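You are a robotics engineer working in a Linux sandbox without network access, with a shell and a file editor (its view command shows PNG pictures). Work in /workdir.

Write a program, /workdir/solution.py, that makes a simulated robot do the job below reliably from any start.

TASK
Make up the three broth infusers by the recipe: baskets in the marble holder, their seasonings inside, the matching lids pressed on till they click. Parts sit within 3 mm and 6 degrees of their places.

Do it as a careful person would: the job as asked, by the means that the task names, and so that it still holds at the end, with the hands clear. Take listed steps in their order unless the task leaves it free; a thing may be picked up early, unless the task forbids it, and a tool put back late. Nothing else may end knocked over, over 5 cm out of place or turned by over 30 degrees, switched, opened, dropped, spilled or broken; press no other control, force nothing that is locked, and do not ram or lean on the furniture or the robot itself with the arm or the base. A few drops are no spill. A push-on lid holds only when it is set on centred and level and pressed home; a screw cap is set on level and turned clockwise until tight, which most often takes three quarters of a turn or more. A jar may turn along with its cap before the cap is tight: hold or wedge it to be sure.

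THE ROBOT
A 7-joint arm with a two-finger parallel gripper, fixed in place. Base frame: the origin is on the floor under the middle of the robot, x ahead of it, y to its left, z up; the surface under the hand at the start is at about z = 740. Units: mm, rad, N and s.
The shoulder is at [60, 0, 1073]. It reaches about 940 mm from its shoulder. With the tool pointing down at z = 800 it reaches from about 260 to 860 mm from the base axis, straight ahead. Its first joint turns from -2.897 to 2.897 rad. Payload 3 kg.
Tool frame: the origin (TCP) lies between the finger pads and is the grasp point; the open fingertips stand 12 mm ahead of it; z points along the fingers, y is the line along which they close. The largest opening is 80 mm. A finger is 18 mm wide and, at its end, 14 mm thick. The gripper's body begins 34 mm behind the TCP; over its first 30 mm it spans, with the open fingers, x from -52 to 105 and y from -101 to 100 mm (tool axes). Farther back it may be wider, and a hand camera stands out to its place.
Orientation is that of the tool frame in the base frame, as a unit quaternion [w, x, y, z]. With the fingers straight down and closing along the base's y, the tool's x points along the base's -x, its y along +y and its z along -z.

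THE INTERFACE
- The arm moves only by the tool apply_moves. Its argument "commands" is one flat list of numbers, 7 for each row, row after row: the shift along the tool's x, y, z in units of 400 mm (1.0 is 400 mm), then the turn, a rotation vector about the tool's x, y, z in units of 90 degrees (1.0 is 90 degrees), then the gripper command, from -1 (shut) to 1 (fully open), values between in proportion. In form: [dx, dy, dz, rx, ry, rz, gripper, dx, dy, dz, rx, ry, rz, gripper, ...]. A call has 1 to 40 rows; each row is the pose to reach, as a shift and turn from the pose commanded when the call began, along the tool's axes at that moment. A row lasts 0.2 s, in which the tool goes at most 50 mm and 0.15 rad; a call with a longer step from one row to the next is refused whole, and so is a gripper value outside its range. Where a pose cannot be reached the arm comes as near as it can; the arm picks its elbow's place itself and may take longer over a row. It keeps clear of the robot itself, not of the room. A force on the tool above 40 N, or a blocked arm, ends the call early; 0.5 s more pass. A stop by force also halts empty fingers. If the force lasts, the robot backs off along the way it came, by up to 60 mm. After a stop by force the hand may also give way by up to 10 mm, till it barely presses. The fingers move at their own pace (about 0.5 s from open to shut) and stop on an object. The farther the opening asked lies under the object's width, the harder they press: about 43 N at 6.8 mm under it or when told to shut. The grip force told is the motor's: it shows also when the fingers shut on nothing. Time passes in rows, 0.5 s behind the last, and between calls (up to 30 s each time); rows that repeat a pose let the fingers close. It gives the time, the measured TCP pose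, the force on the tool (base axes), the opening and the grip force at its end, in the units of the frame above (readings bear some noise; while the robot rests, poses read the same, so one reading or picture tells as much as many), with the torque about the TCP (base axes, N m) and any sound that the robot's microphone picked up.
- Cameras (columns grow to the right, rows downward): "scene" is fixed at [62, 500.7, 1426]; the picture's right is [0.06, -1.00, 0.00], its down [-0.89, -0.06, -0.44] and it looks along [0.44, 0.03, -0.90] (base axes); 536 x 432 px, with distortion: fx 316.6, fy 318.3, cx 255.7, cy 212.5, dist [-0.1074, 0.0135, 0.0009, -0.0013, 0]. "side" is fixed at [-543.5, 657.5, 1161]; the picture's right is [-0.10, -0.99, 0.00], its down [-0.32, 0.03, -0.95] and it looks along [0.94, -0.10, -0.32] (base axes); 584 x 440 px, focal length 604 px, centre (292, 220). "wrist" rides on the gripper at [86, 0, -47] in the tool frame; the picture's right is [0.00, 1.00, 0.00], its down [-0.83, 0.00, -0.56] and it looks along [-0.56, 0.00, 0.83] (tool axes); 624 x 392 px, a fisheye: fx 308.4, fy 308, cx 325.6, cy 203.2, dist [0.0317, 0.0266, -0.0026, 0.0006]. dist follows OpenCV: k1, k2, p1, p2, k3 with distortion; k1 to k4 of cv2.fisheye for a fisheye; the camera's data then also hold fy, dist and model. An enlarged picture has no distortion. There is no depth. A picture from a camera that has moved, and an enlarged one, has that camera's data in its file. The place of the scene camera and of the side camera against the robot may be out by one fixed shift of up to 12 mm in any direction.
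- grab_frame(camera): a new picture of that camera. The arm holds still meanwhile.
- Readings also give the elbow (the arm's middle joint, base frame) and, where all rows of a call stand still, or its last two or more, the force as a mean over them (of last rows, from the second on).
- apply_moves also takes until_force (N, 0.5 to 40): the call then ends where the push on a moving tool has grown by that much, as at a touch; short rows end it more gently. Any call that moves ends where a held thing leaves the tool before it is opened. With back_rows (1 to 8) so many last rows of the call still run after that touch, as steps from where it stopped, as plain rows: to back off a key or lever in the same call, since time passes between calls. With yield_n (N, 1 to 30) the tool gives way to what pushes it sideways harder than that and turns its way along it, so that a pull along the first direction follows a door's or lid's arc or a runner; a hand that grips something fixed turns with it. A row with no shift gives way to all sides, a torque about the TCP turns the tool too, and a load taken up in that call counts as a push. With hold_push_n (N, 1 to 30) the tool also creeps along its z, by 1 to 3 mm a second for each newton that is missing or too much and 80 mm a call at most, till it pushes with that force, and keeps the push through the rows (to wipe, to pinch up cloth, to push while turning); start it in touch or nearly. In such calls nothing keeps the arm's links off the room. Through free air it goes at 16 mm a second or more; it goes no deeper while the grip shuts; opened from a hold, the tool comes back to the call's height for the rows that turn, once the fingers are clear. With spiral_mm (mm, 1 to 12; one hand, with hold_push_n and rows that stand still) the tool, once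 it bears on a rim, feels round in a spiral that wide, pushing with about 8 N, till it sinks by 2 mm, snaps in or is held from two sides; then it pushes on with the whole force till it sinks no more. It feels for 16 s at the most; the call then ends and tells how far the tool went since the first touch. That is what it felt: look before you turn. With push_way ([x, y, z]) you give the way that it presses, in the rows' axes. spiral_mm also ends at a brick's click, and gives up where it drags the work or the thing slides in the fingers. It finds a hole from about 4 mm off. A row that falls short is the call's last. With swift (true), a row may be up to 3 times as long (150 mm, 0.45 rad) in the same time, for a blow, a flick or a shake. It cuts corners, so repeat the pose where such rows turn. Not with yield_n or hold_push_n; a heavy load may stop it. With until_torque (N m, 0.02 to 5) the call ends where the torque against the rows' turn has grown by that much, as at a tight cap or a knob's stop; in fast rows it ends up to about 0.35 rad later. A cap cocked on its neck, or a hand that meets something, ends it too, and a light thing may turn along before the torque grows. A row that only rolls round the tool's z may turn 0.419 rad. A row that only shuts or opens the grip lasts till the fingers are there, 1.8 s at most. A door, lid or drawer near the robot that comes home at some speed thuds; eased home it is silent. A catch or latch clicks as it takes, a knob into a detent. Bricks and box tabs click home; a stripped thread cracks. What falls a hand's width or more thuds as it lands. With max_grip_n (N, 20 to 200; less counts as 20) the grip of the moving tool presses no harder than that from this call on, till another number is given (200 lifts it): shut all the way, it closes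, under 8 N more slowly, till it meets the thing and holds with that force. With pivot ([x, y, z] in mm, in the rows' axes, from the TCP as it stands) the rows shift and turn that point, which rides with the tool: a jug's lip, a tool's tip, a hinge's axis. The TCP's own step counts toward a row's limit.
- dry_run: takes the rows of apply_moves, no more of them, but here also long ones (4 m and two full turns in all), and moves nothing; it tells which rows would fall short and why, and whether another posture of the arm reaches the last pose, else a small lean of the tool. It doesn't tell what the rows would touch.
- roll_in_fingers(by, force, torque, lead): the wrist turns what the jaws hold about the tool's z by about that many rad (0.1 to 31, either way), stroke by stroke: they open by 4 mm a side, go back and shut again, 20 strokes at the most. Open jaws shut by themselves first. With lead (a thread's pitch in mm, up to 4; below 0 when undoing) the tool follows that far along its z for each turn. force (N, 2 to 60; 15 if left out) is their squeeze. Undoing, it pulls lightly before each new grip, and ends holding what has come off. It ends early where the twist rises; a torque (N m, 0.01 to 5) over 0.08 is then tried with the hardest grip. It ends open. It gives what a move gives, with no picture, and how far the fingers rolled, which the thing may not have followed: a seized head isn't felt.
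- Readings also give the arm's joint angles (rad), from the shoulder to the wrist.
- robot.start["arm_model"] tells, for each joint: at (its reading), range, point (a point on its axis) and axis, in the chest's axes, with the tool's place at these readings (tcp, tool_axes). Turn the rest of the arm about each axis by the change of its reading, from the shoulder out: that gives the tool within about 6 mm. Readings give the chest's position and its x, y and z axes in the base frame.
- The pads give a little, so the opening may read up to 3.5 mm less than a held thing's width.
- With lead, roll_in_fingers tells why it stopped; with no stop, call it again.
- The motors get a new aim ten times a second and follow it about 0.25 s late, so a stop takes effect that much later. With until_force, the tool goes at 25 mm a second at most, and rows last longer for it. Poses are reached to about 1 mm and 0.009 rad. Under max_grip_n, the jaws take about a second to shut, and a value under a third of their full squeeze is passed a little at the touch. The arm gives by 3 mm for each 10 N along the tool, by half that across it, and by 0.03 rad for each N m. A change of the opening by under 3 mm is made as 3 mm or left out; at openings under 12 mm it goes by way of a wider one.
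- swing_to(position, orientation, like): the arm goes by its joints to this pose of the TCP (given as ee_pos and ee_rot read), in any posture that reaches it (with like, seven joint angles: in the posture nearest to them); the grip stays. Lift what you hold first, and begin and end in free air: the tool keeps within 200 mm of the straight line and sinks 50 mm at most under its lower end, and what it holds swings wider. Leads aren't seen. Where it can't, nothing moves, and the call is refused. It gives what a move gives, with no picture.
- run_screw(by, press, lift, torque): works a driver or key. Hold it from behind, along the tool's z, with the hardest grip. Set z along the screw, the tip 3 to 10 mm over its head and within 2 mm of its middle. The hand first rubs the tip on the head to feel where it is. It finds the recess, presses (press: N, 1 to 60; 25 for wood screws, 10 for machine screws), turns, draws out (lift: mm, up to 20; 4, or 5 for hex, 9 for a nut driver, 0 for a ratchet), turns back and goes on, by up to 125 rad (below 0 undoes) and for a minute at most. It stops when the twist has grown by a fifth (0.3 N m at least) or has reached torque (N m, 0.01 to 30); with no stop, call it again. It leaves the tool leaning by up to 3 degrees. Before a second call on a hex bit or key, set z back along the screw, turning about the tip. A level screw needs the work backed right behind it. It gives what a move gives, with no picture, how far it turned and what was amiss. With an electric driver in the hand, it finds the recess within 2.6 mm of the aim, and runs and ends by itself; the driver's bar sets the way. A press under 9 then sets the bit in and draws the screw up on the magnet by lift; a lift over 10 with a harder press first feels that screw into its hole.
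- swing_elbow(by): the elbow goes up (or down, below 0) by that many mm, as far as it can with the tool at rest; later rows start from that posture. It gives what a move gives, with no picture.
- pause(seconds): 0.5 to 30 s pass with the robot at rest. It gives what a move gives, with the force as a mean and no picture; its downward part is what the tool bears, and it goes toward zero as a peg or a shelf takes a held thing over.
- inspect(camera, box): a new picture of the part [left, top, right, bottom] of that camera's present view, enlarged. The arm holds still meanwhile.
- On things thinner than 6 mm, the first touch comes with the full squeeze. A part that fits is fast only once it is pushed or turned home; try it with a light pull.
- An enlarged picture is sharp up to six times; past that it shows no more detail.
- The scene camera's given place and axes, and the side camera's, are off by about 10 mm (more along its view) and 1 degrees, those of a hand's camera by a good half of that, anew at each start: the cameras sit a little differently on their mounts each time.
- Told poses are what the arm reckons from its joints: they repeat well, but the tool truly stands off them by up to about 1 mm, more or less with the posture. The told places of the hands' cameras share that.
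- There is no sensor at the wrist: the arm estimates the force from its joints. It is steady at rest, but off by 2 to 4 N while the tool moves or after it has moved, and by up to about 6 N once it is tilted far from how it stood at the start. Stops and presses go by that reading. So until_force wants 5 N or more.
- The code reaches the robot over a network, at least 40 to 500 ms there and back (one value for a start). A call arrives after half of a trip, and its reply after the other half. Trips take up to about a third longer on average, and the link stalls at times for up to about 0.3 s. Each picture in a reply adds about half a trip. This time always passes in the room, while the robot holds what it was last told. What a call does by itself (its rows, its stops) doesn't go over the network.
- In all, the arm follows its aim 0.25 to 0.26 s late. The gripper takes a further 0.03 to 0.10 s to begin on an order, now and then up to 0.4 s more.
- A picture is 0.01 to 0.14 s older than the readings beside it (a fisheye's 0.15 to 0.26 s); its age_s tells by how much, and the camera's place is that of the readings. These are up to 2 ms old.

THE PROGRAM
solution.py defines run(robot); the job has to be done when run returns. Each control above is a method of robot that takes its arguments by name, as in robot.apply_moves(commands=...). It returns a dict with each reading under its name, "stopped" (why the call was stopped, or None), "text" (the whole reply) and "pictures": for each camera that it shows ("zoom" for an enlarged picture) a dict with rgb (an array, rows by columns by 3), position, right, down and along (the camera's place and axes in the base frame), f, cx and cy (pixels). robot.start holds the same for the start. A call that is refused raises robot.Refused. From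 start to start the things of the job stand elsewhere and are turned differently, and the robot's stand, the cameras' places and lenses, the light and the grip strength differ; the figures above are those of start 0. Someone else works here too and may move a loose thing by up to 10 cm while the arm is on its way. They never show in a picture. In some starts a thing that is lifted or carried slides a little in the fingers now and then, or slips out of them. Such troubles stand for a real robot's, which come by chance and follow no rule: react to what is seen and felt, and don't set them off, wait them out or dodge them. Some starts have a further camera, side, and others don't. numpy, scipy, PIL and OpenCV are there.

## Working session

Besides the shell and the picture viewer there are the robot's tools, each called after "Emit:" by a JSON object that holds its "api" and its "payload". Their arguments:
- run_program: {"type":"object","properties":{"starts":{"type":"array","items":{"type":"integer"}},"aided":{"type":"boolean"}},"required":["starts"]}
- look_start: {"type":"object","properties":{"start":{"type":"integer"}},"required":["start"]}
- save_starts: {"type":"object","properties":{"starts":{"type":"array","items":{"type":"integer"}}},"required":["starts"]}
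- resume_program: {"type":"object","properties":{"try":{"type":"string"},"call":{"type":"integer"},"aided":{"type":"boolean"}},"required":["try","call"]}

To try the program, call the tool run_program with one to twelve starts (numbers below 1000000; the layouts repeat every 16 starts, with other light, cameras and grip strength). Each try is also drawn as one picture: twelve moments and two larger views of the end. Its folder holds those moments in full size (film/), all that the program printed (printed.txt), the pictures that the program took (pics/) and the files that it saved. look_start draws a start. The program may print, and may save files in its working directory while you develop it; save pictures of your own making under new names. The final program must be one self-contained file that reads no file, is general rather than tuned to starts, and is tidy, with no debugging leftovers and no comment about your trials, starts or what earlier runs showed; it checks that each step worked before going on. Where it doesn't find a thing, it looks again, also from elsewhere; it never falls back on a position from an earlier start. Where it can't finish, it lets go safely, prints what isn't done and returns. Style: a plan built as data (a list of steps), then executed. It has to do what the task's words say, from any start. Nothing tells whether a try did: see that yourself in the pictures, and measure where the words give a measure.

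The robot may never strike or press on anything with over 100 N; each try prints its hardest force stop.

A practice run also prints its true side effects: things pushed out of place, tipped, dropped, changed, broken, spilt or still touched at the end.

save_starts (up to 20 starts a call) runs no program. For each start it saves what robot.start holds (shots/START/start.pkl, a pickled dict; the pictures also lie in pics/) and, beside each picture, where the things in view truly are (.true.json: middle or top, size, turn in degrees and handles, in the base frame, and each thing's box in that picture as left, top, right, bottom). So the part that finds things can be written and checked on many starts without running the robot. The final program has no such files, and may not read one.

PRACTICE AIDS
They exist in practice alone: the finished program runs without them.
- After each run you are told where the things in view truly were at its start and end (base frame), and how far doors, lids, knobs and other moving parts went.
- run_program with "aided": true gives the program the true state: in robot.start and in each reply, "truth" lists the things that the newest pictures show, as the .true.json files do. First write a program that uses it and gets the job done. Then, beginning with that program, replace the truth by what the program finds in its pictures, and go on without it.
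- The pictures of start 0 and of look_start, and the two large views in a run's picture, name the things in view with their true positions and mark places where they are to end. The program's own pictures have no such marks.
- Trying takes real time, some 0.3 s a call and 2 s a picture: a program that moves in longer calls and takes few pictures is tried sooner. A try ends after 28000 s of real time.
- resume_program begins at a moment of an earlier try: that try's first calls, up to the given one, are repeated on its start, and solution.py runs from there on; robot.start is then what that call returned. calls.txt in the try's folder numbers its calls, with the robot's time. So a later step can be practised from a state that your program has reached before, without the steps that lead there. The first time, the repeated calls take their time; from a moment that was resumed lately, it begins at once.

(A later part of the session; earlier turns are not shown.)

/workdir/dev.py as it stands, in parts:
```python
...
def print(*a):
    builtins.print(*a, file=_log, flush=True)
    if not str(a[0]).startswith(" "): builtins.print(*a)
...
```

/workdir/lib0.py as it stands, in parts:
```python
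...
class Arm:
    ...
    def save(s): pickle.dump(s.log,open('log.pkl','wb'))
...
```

View /workdir/v/a.png

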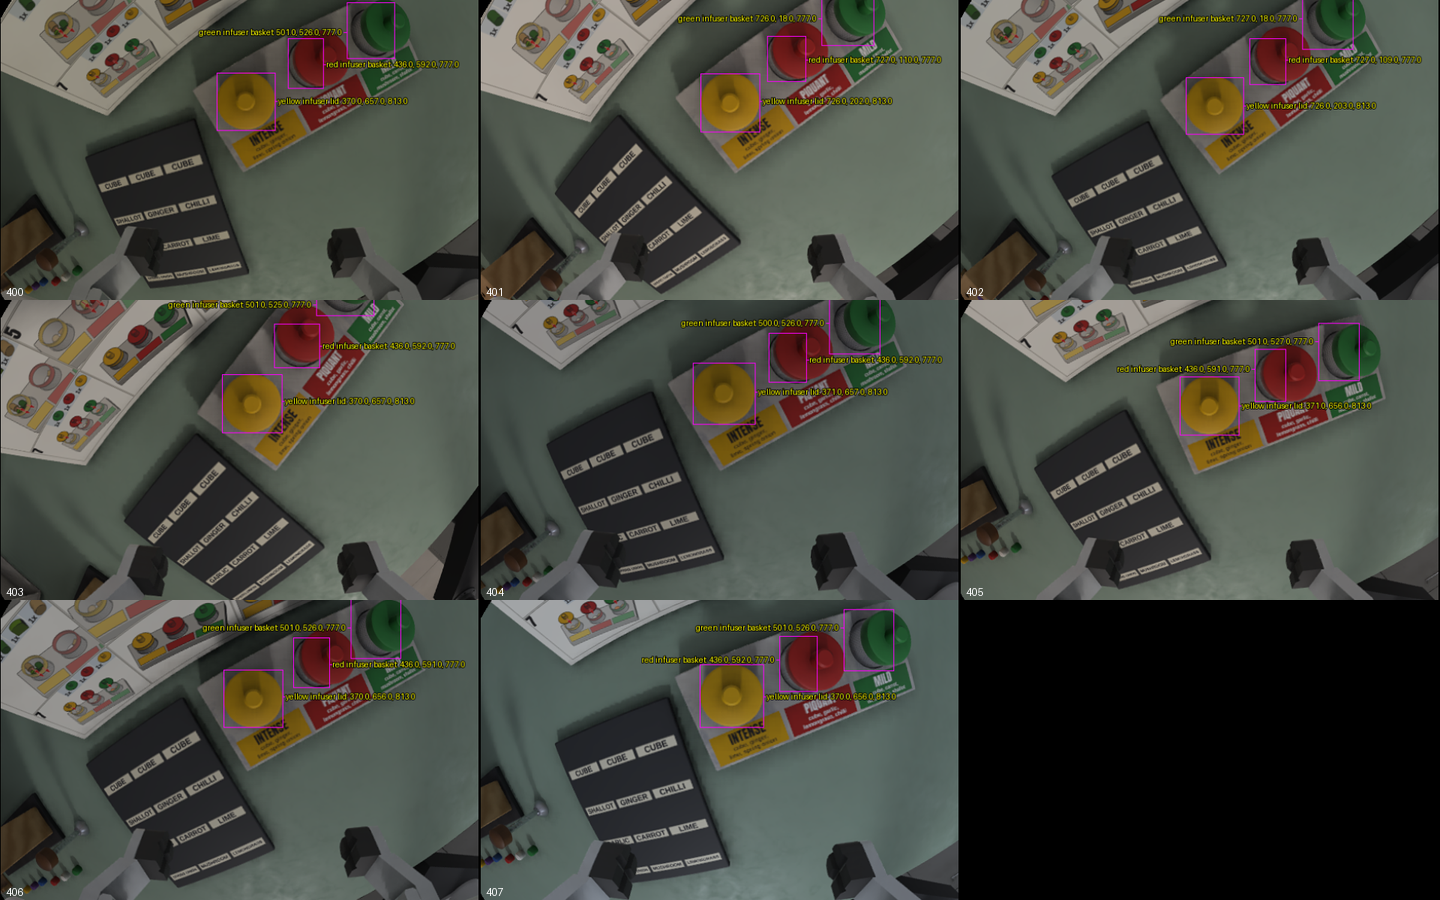

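View /workdir/v/b.png

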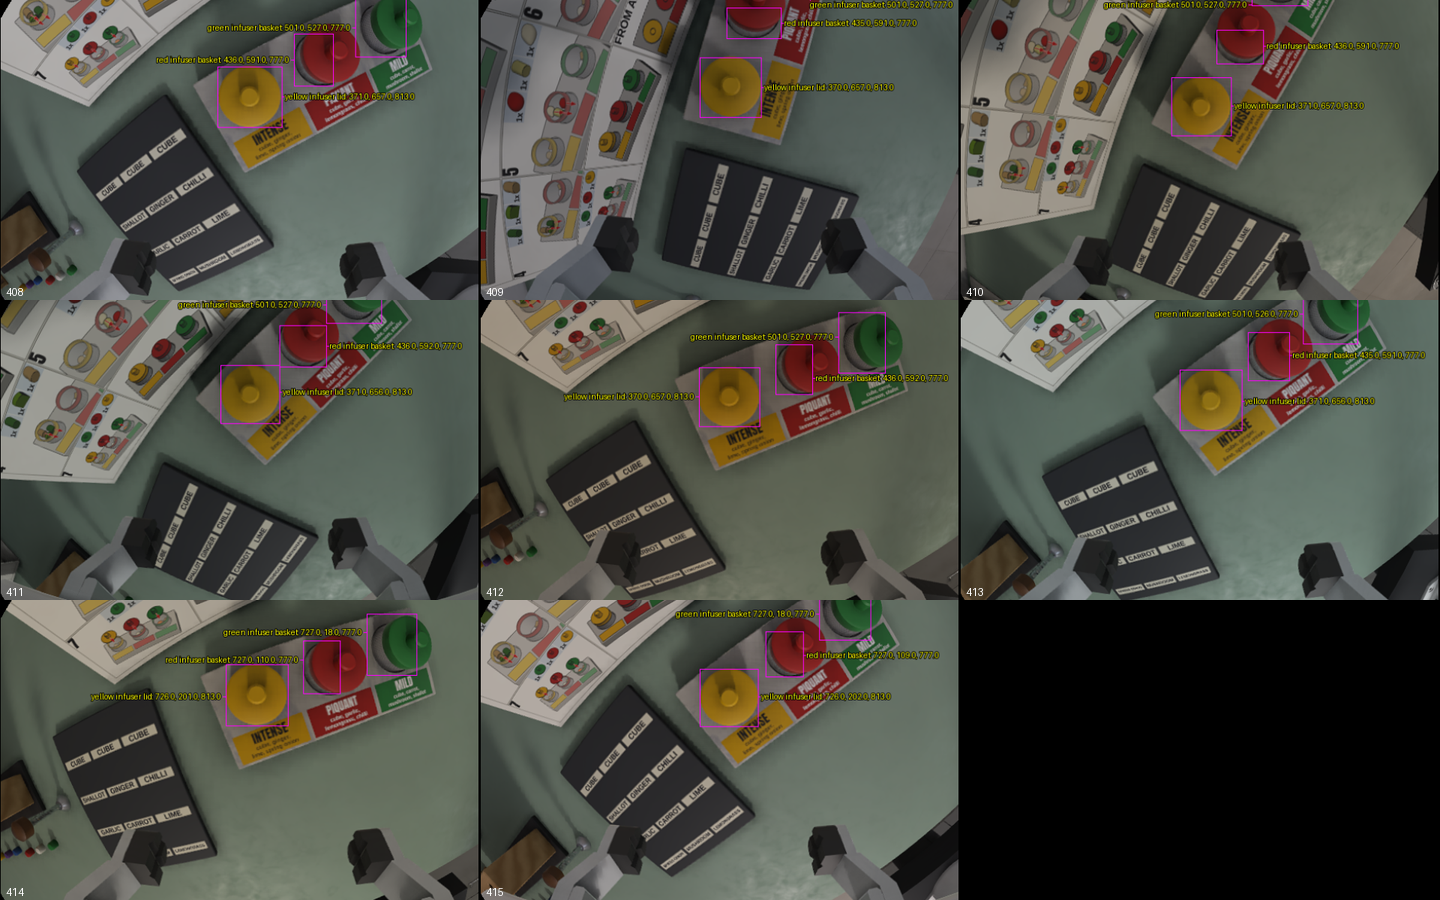

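View /workdir/runs/081_start410/film.png

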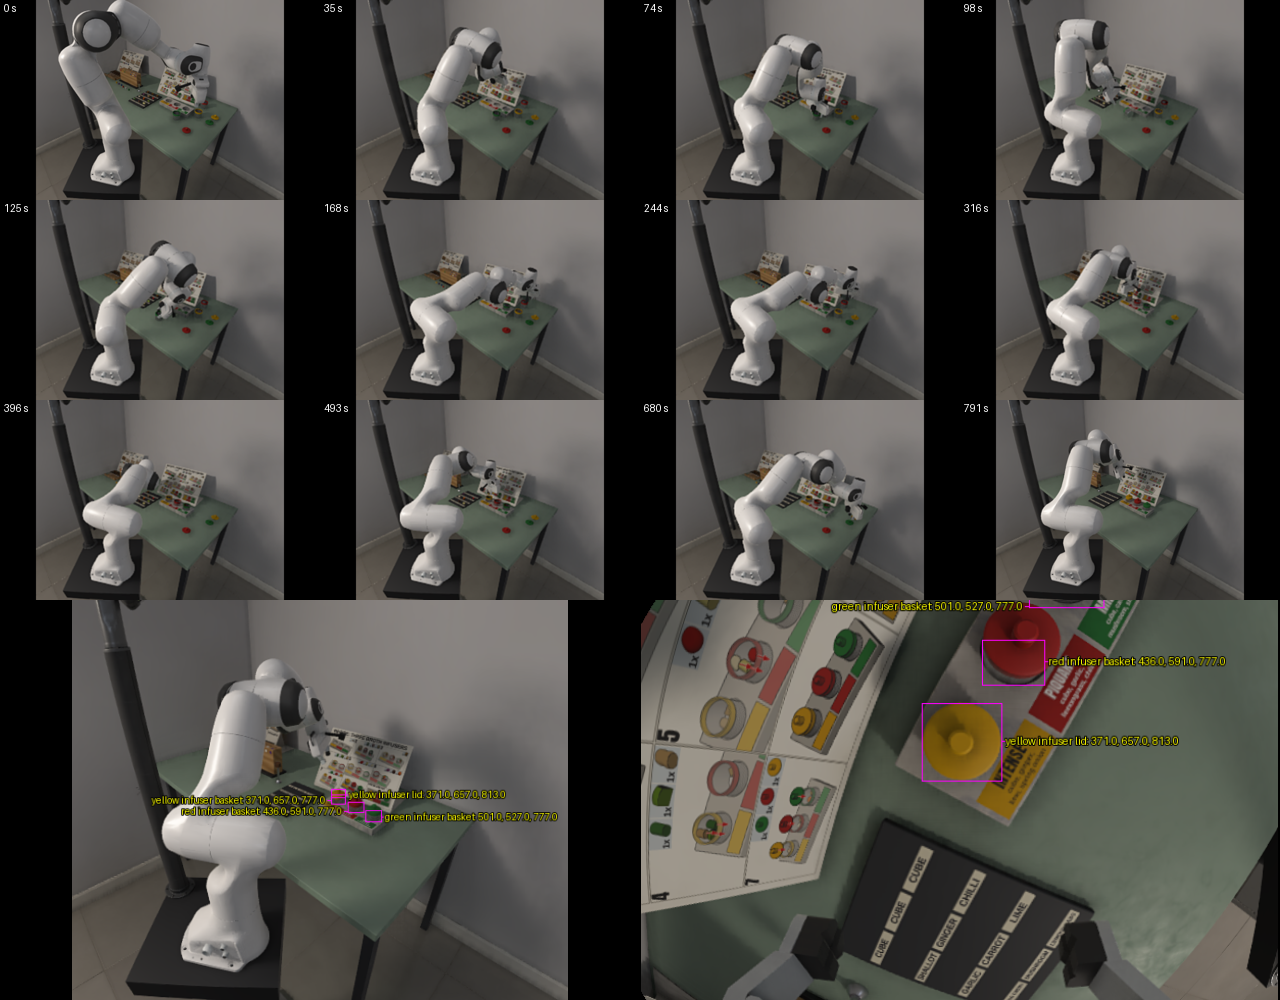

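```bash
cd /workdir && ls runs/081_start410/pics | grep png | tr '\n' ' '; echo; python - <<'EOF'
import glob
from PIL import Image, ImageDraw
W,H=468,294
def sheet(items,out,cols=3):
    s=Image.new('RGB',(W*cols,H*((len(items)+cols-1)//cols)))
    for k,(p,t) in enumerate(items):
        im=Image.open(p).convert('RGB').resize((W,H),Image.LANCZOS)
        ImageDraw.Draw(im).text((6,H-14),t,fill=(255,255,0))
        s.paste(im,(k%cols*W,k//cols*H))
    s.save(out)
items=[]
for d in ('080_start403','081_start409','081_start410','081_start411'):
    ps=sorted(glob.glob(f'runs/{d}/pics/*wrist.png'))
    print(d,len(ps),ps[-9:])
    items+= [(p,d[4:]+' '+p.split('/')[-1]) for p in (ps[-7],ps[-4],ps[-1])]
sheet(items,'v/a.png')
EOF
```

```text
000_scene.png 000_side.png 000_wrist.png 003_wrist.png 006_wrist.png 008_wrist.png 011_wrist.png 013_wrist.png 016_wrist.png 018_wrist.png 021_wrist.png 025_wrist.png 028_wrist.png 031_wrist.png 035_wrist.png 039_wrist.png 051_wrist.png 053_wrist.png 056_wrist.png 058_wrist.png 061_wrist.png 077_wrist.png 085_wrist.png 093_wrist.png 096_wrist.png 103_wrist.png 110_wrist.png 118_wrist.png 132_wrist.png 134_wrist.png 136_wrist.png 151_wrist.png 154_wrist.png 161_wrist.png 167_wrist.png 169_wrist.png 181_wrist.png 183_wrist.png 194_wrist.png 197_wrist.png 209_wrist.png 212_wrist.png 223_wrist.png 225_wrist.png 227_wrist.png 229_wrist.png 240_wrist.png 242_wrist.png 253_wrist.png 255_wrist.png 266_wrist.png 268_wrist.png 279_wrist.png 281_wrist.png 292_wrist.png 294_wrist.png 306_wrist.png 308_wrist.png 323_wrist.png 325_wrist.png 335_wrist.png 338_wrist.png 344_wrist.png 357_wrist.png 360_wrist.png 366_wrist.png 377_wrist.png 379_wrist.png 386_wrist.png 398_wrist.png 
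080_start403 58 ['runs/080_start403/pics/278_wrist.png', 'runs/080_start403/pics/285_wrist.png', 'runs/080_start403/pics/296_wrist.png', 'runs/080_start403/pics/299_wrist.png', 'runs/080_start403/pics/305_wrist.png', 'runs/080_start403/pics/319_wrist.png', 'runs/080_start403/pics/321_wrist.png', 'runs/080_start403/pics/327_wrist.png', 'runs/080_start403/pics/340_wrist.png']
081_start409 55 ['runs/081_start409/pics/265_wrist.png', 'runs/081_start409/pics/272_wrist.png', 'runs/081_start409/pics/284_wrist.png', 'runs/081_start409/pics/287_wrist.png', 'runs/081_start409/pics/293_wrist.png', 'runs/081_start409/pics/306_wrist.png', 'runs/081_start409/pics/308_wrist.png', 'runs/081_start409/pics/314_wrist.png', 'runs/081_start409/pics/326_wrist.png']
081_start410 68 ['runs/081_start410/pics/338_wrist.png', 'runs/081_start410/pics/344_wrist.png', 'runs/081_start410/pics/357_wrist.png', 'runs/081_start410/pics/360_wrist.png', 'runs/081_start410/pics/366_wrist.png', 'runs/081_start410/pics/377_wrist.png', 'runs/081_start410/pics/379_wrist.png', 'runs/081_start410/pics/386_wrist.png', 'runs/081_start410/pics/398_wrist.png']
081_start411 55 ['runs/081_start411/pics/268_wrist.png', 'runs/081_start411/pics/274_wrist.png', 'runs/081_start411/pics/287_wrist.png', 'runs/081_start411/pics/289_wrist.png', 'runs/081_start411/pics/296_wrist.png', 'runs/081_start411/pics/308_wrist.png', 'runs/081_start411/pics/310_wrist.png', 'runs/081_start411/pics/317_wrist.png', 'runs/081_start411/pics/329_wrist.png']
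```

View /workdir/v/a.png

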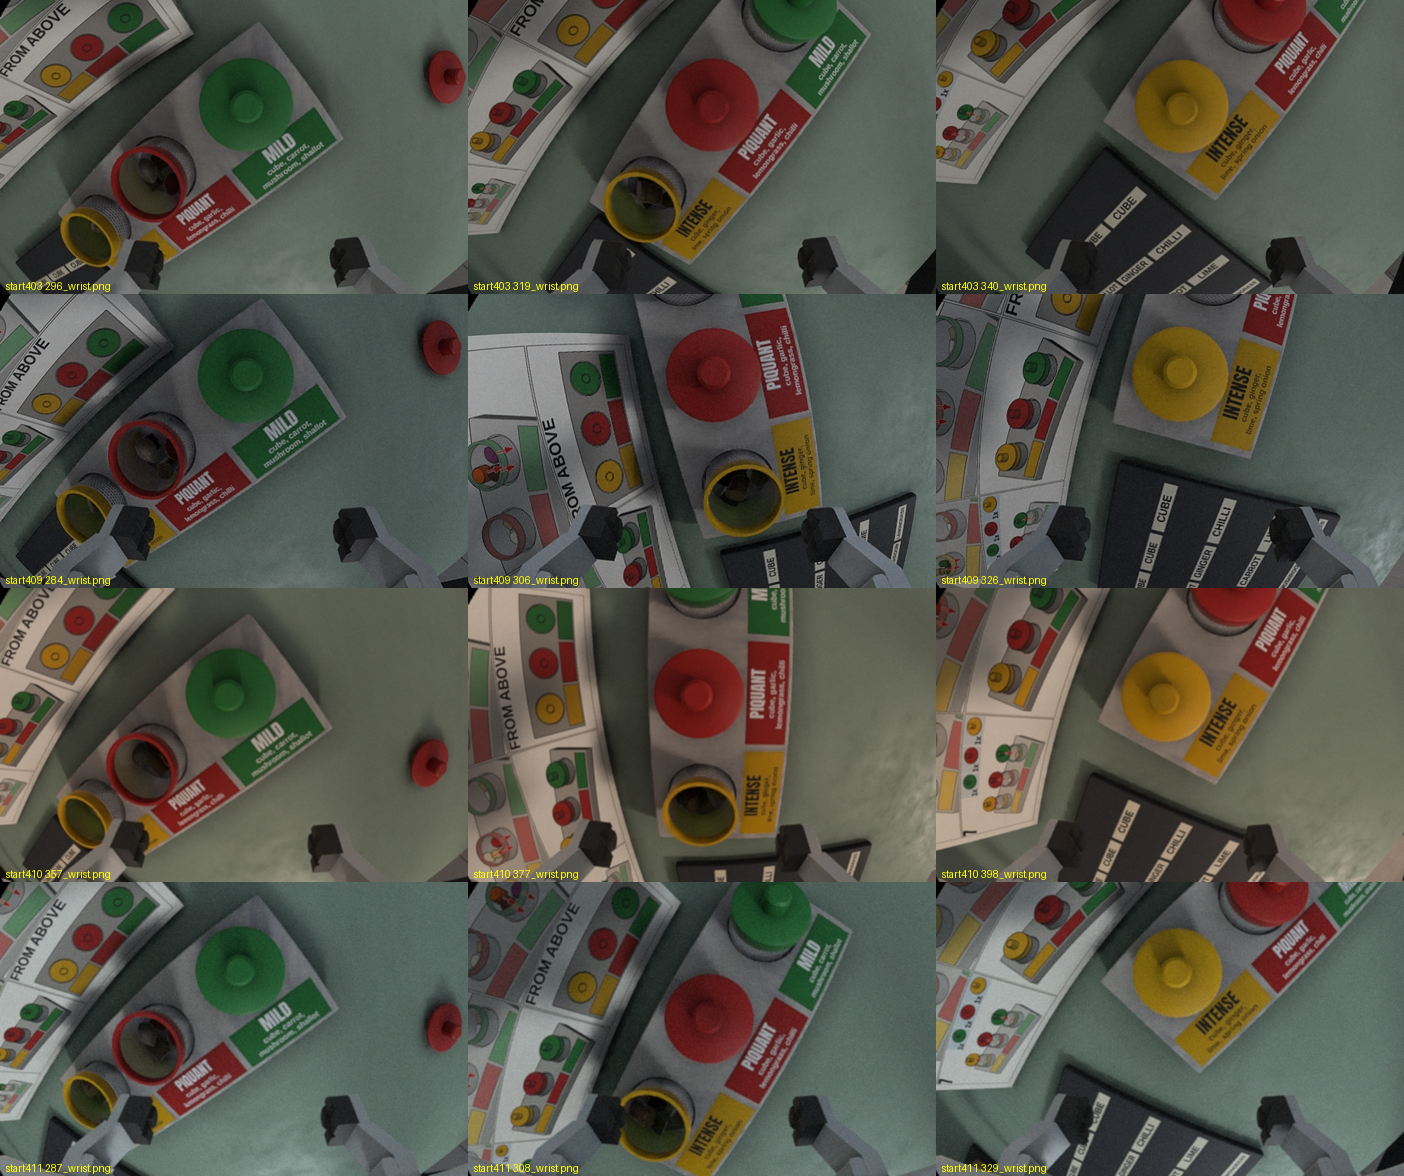

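```bash
cd /workdir && python - <<'EOF'
from PIL import Image, ImageDraw
W,H=468,294
names=['051','056','085','096','103','110','118','136','151']
s=Image.new('RGB',(W*3,H*3))
for k,n in enumerate(names):
    im=Image.open(f'runs/081_start410/pics/{n}_wrist.png').convert('RGB').resize((W,H),Image.LANCZOS)
    ImageDraw.Draw(im).text((6,H-14),n,fill=(255,255,0))
    s.paste(im,(k%3*W,k//3*H))
s.save('v/b.png')
EOF
```

```text
(no output)
```

View /workdir/v/b.png

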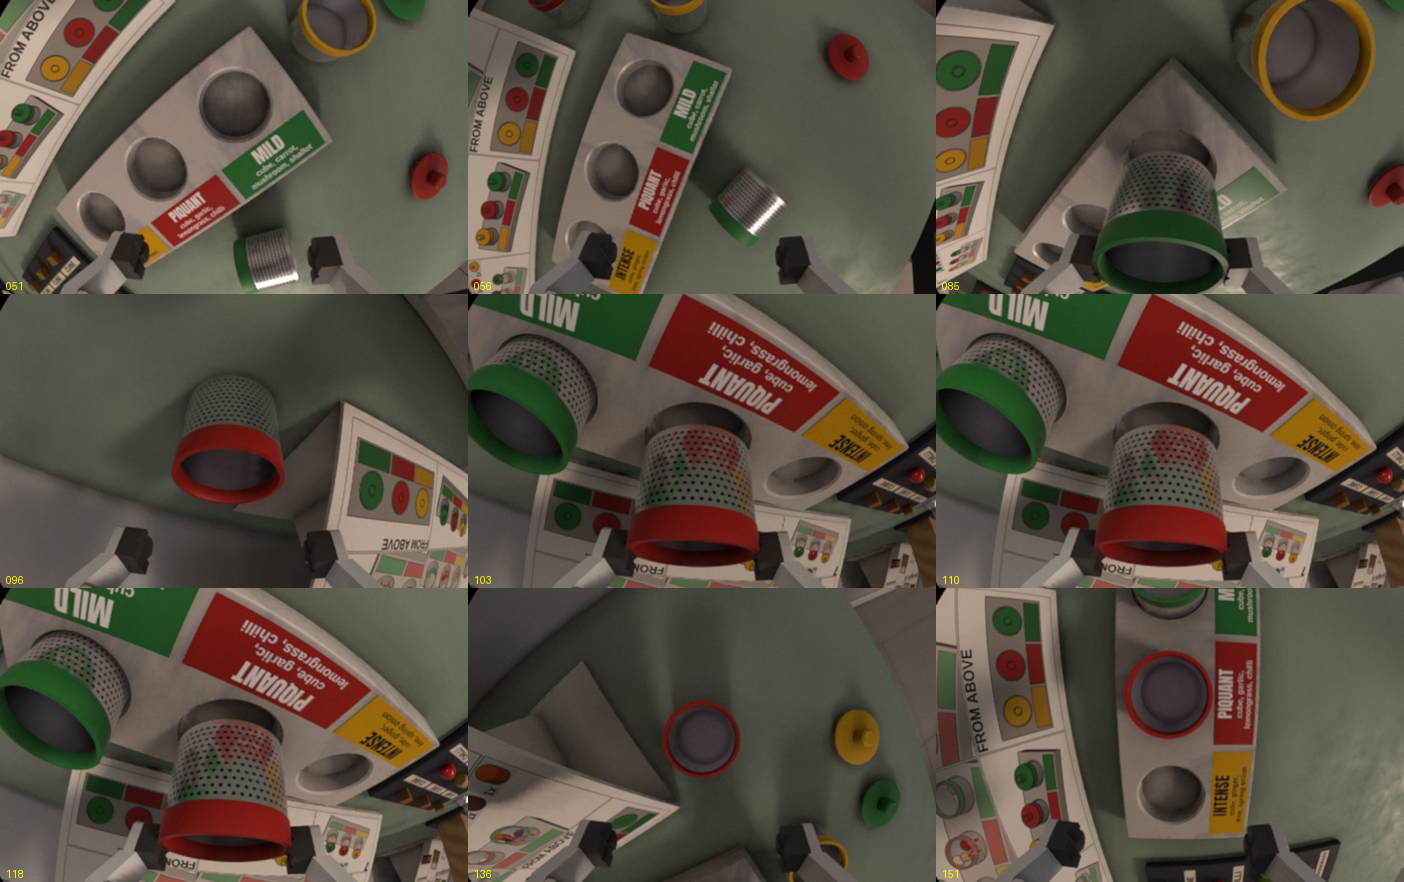

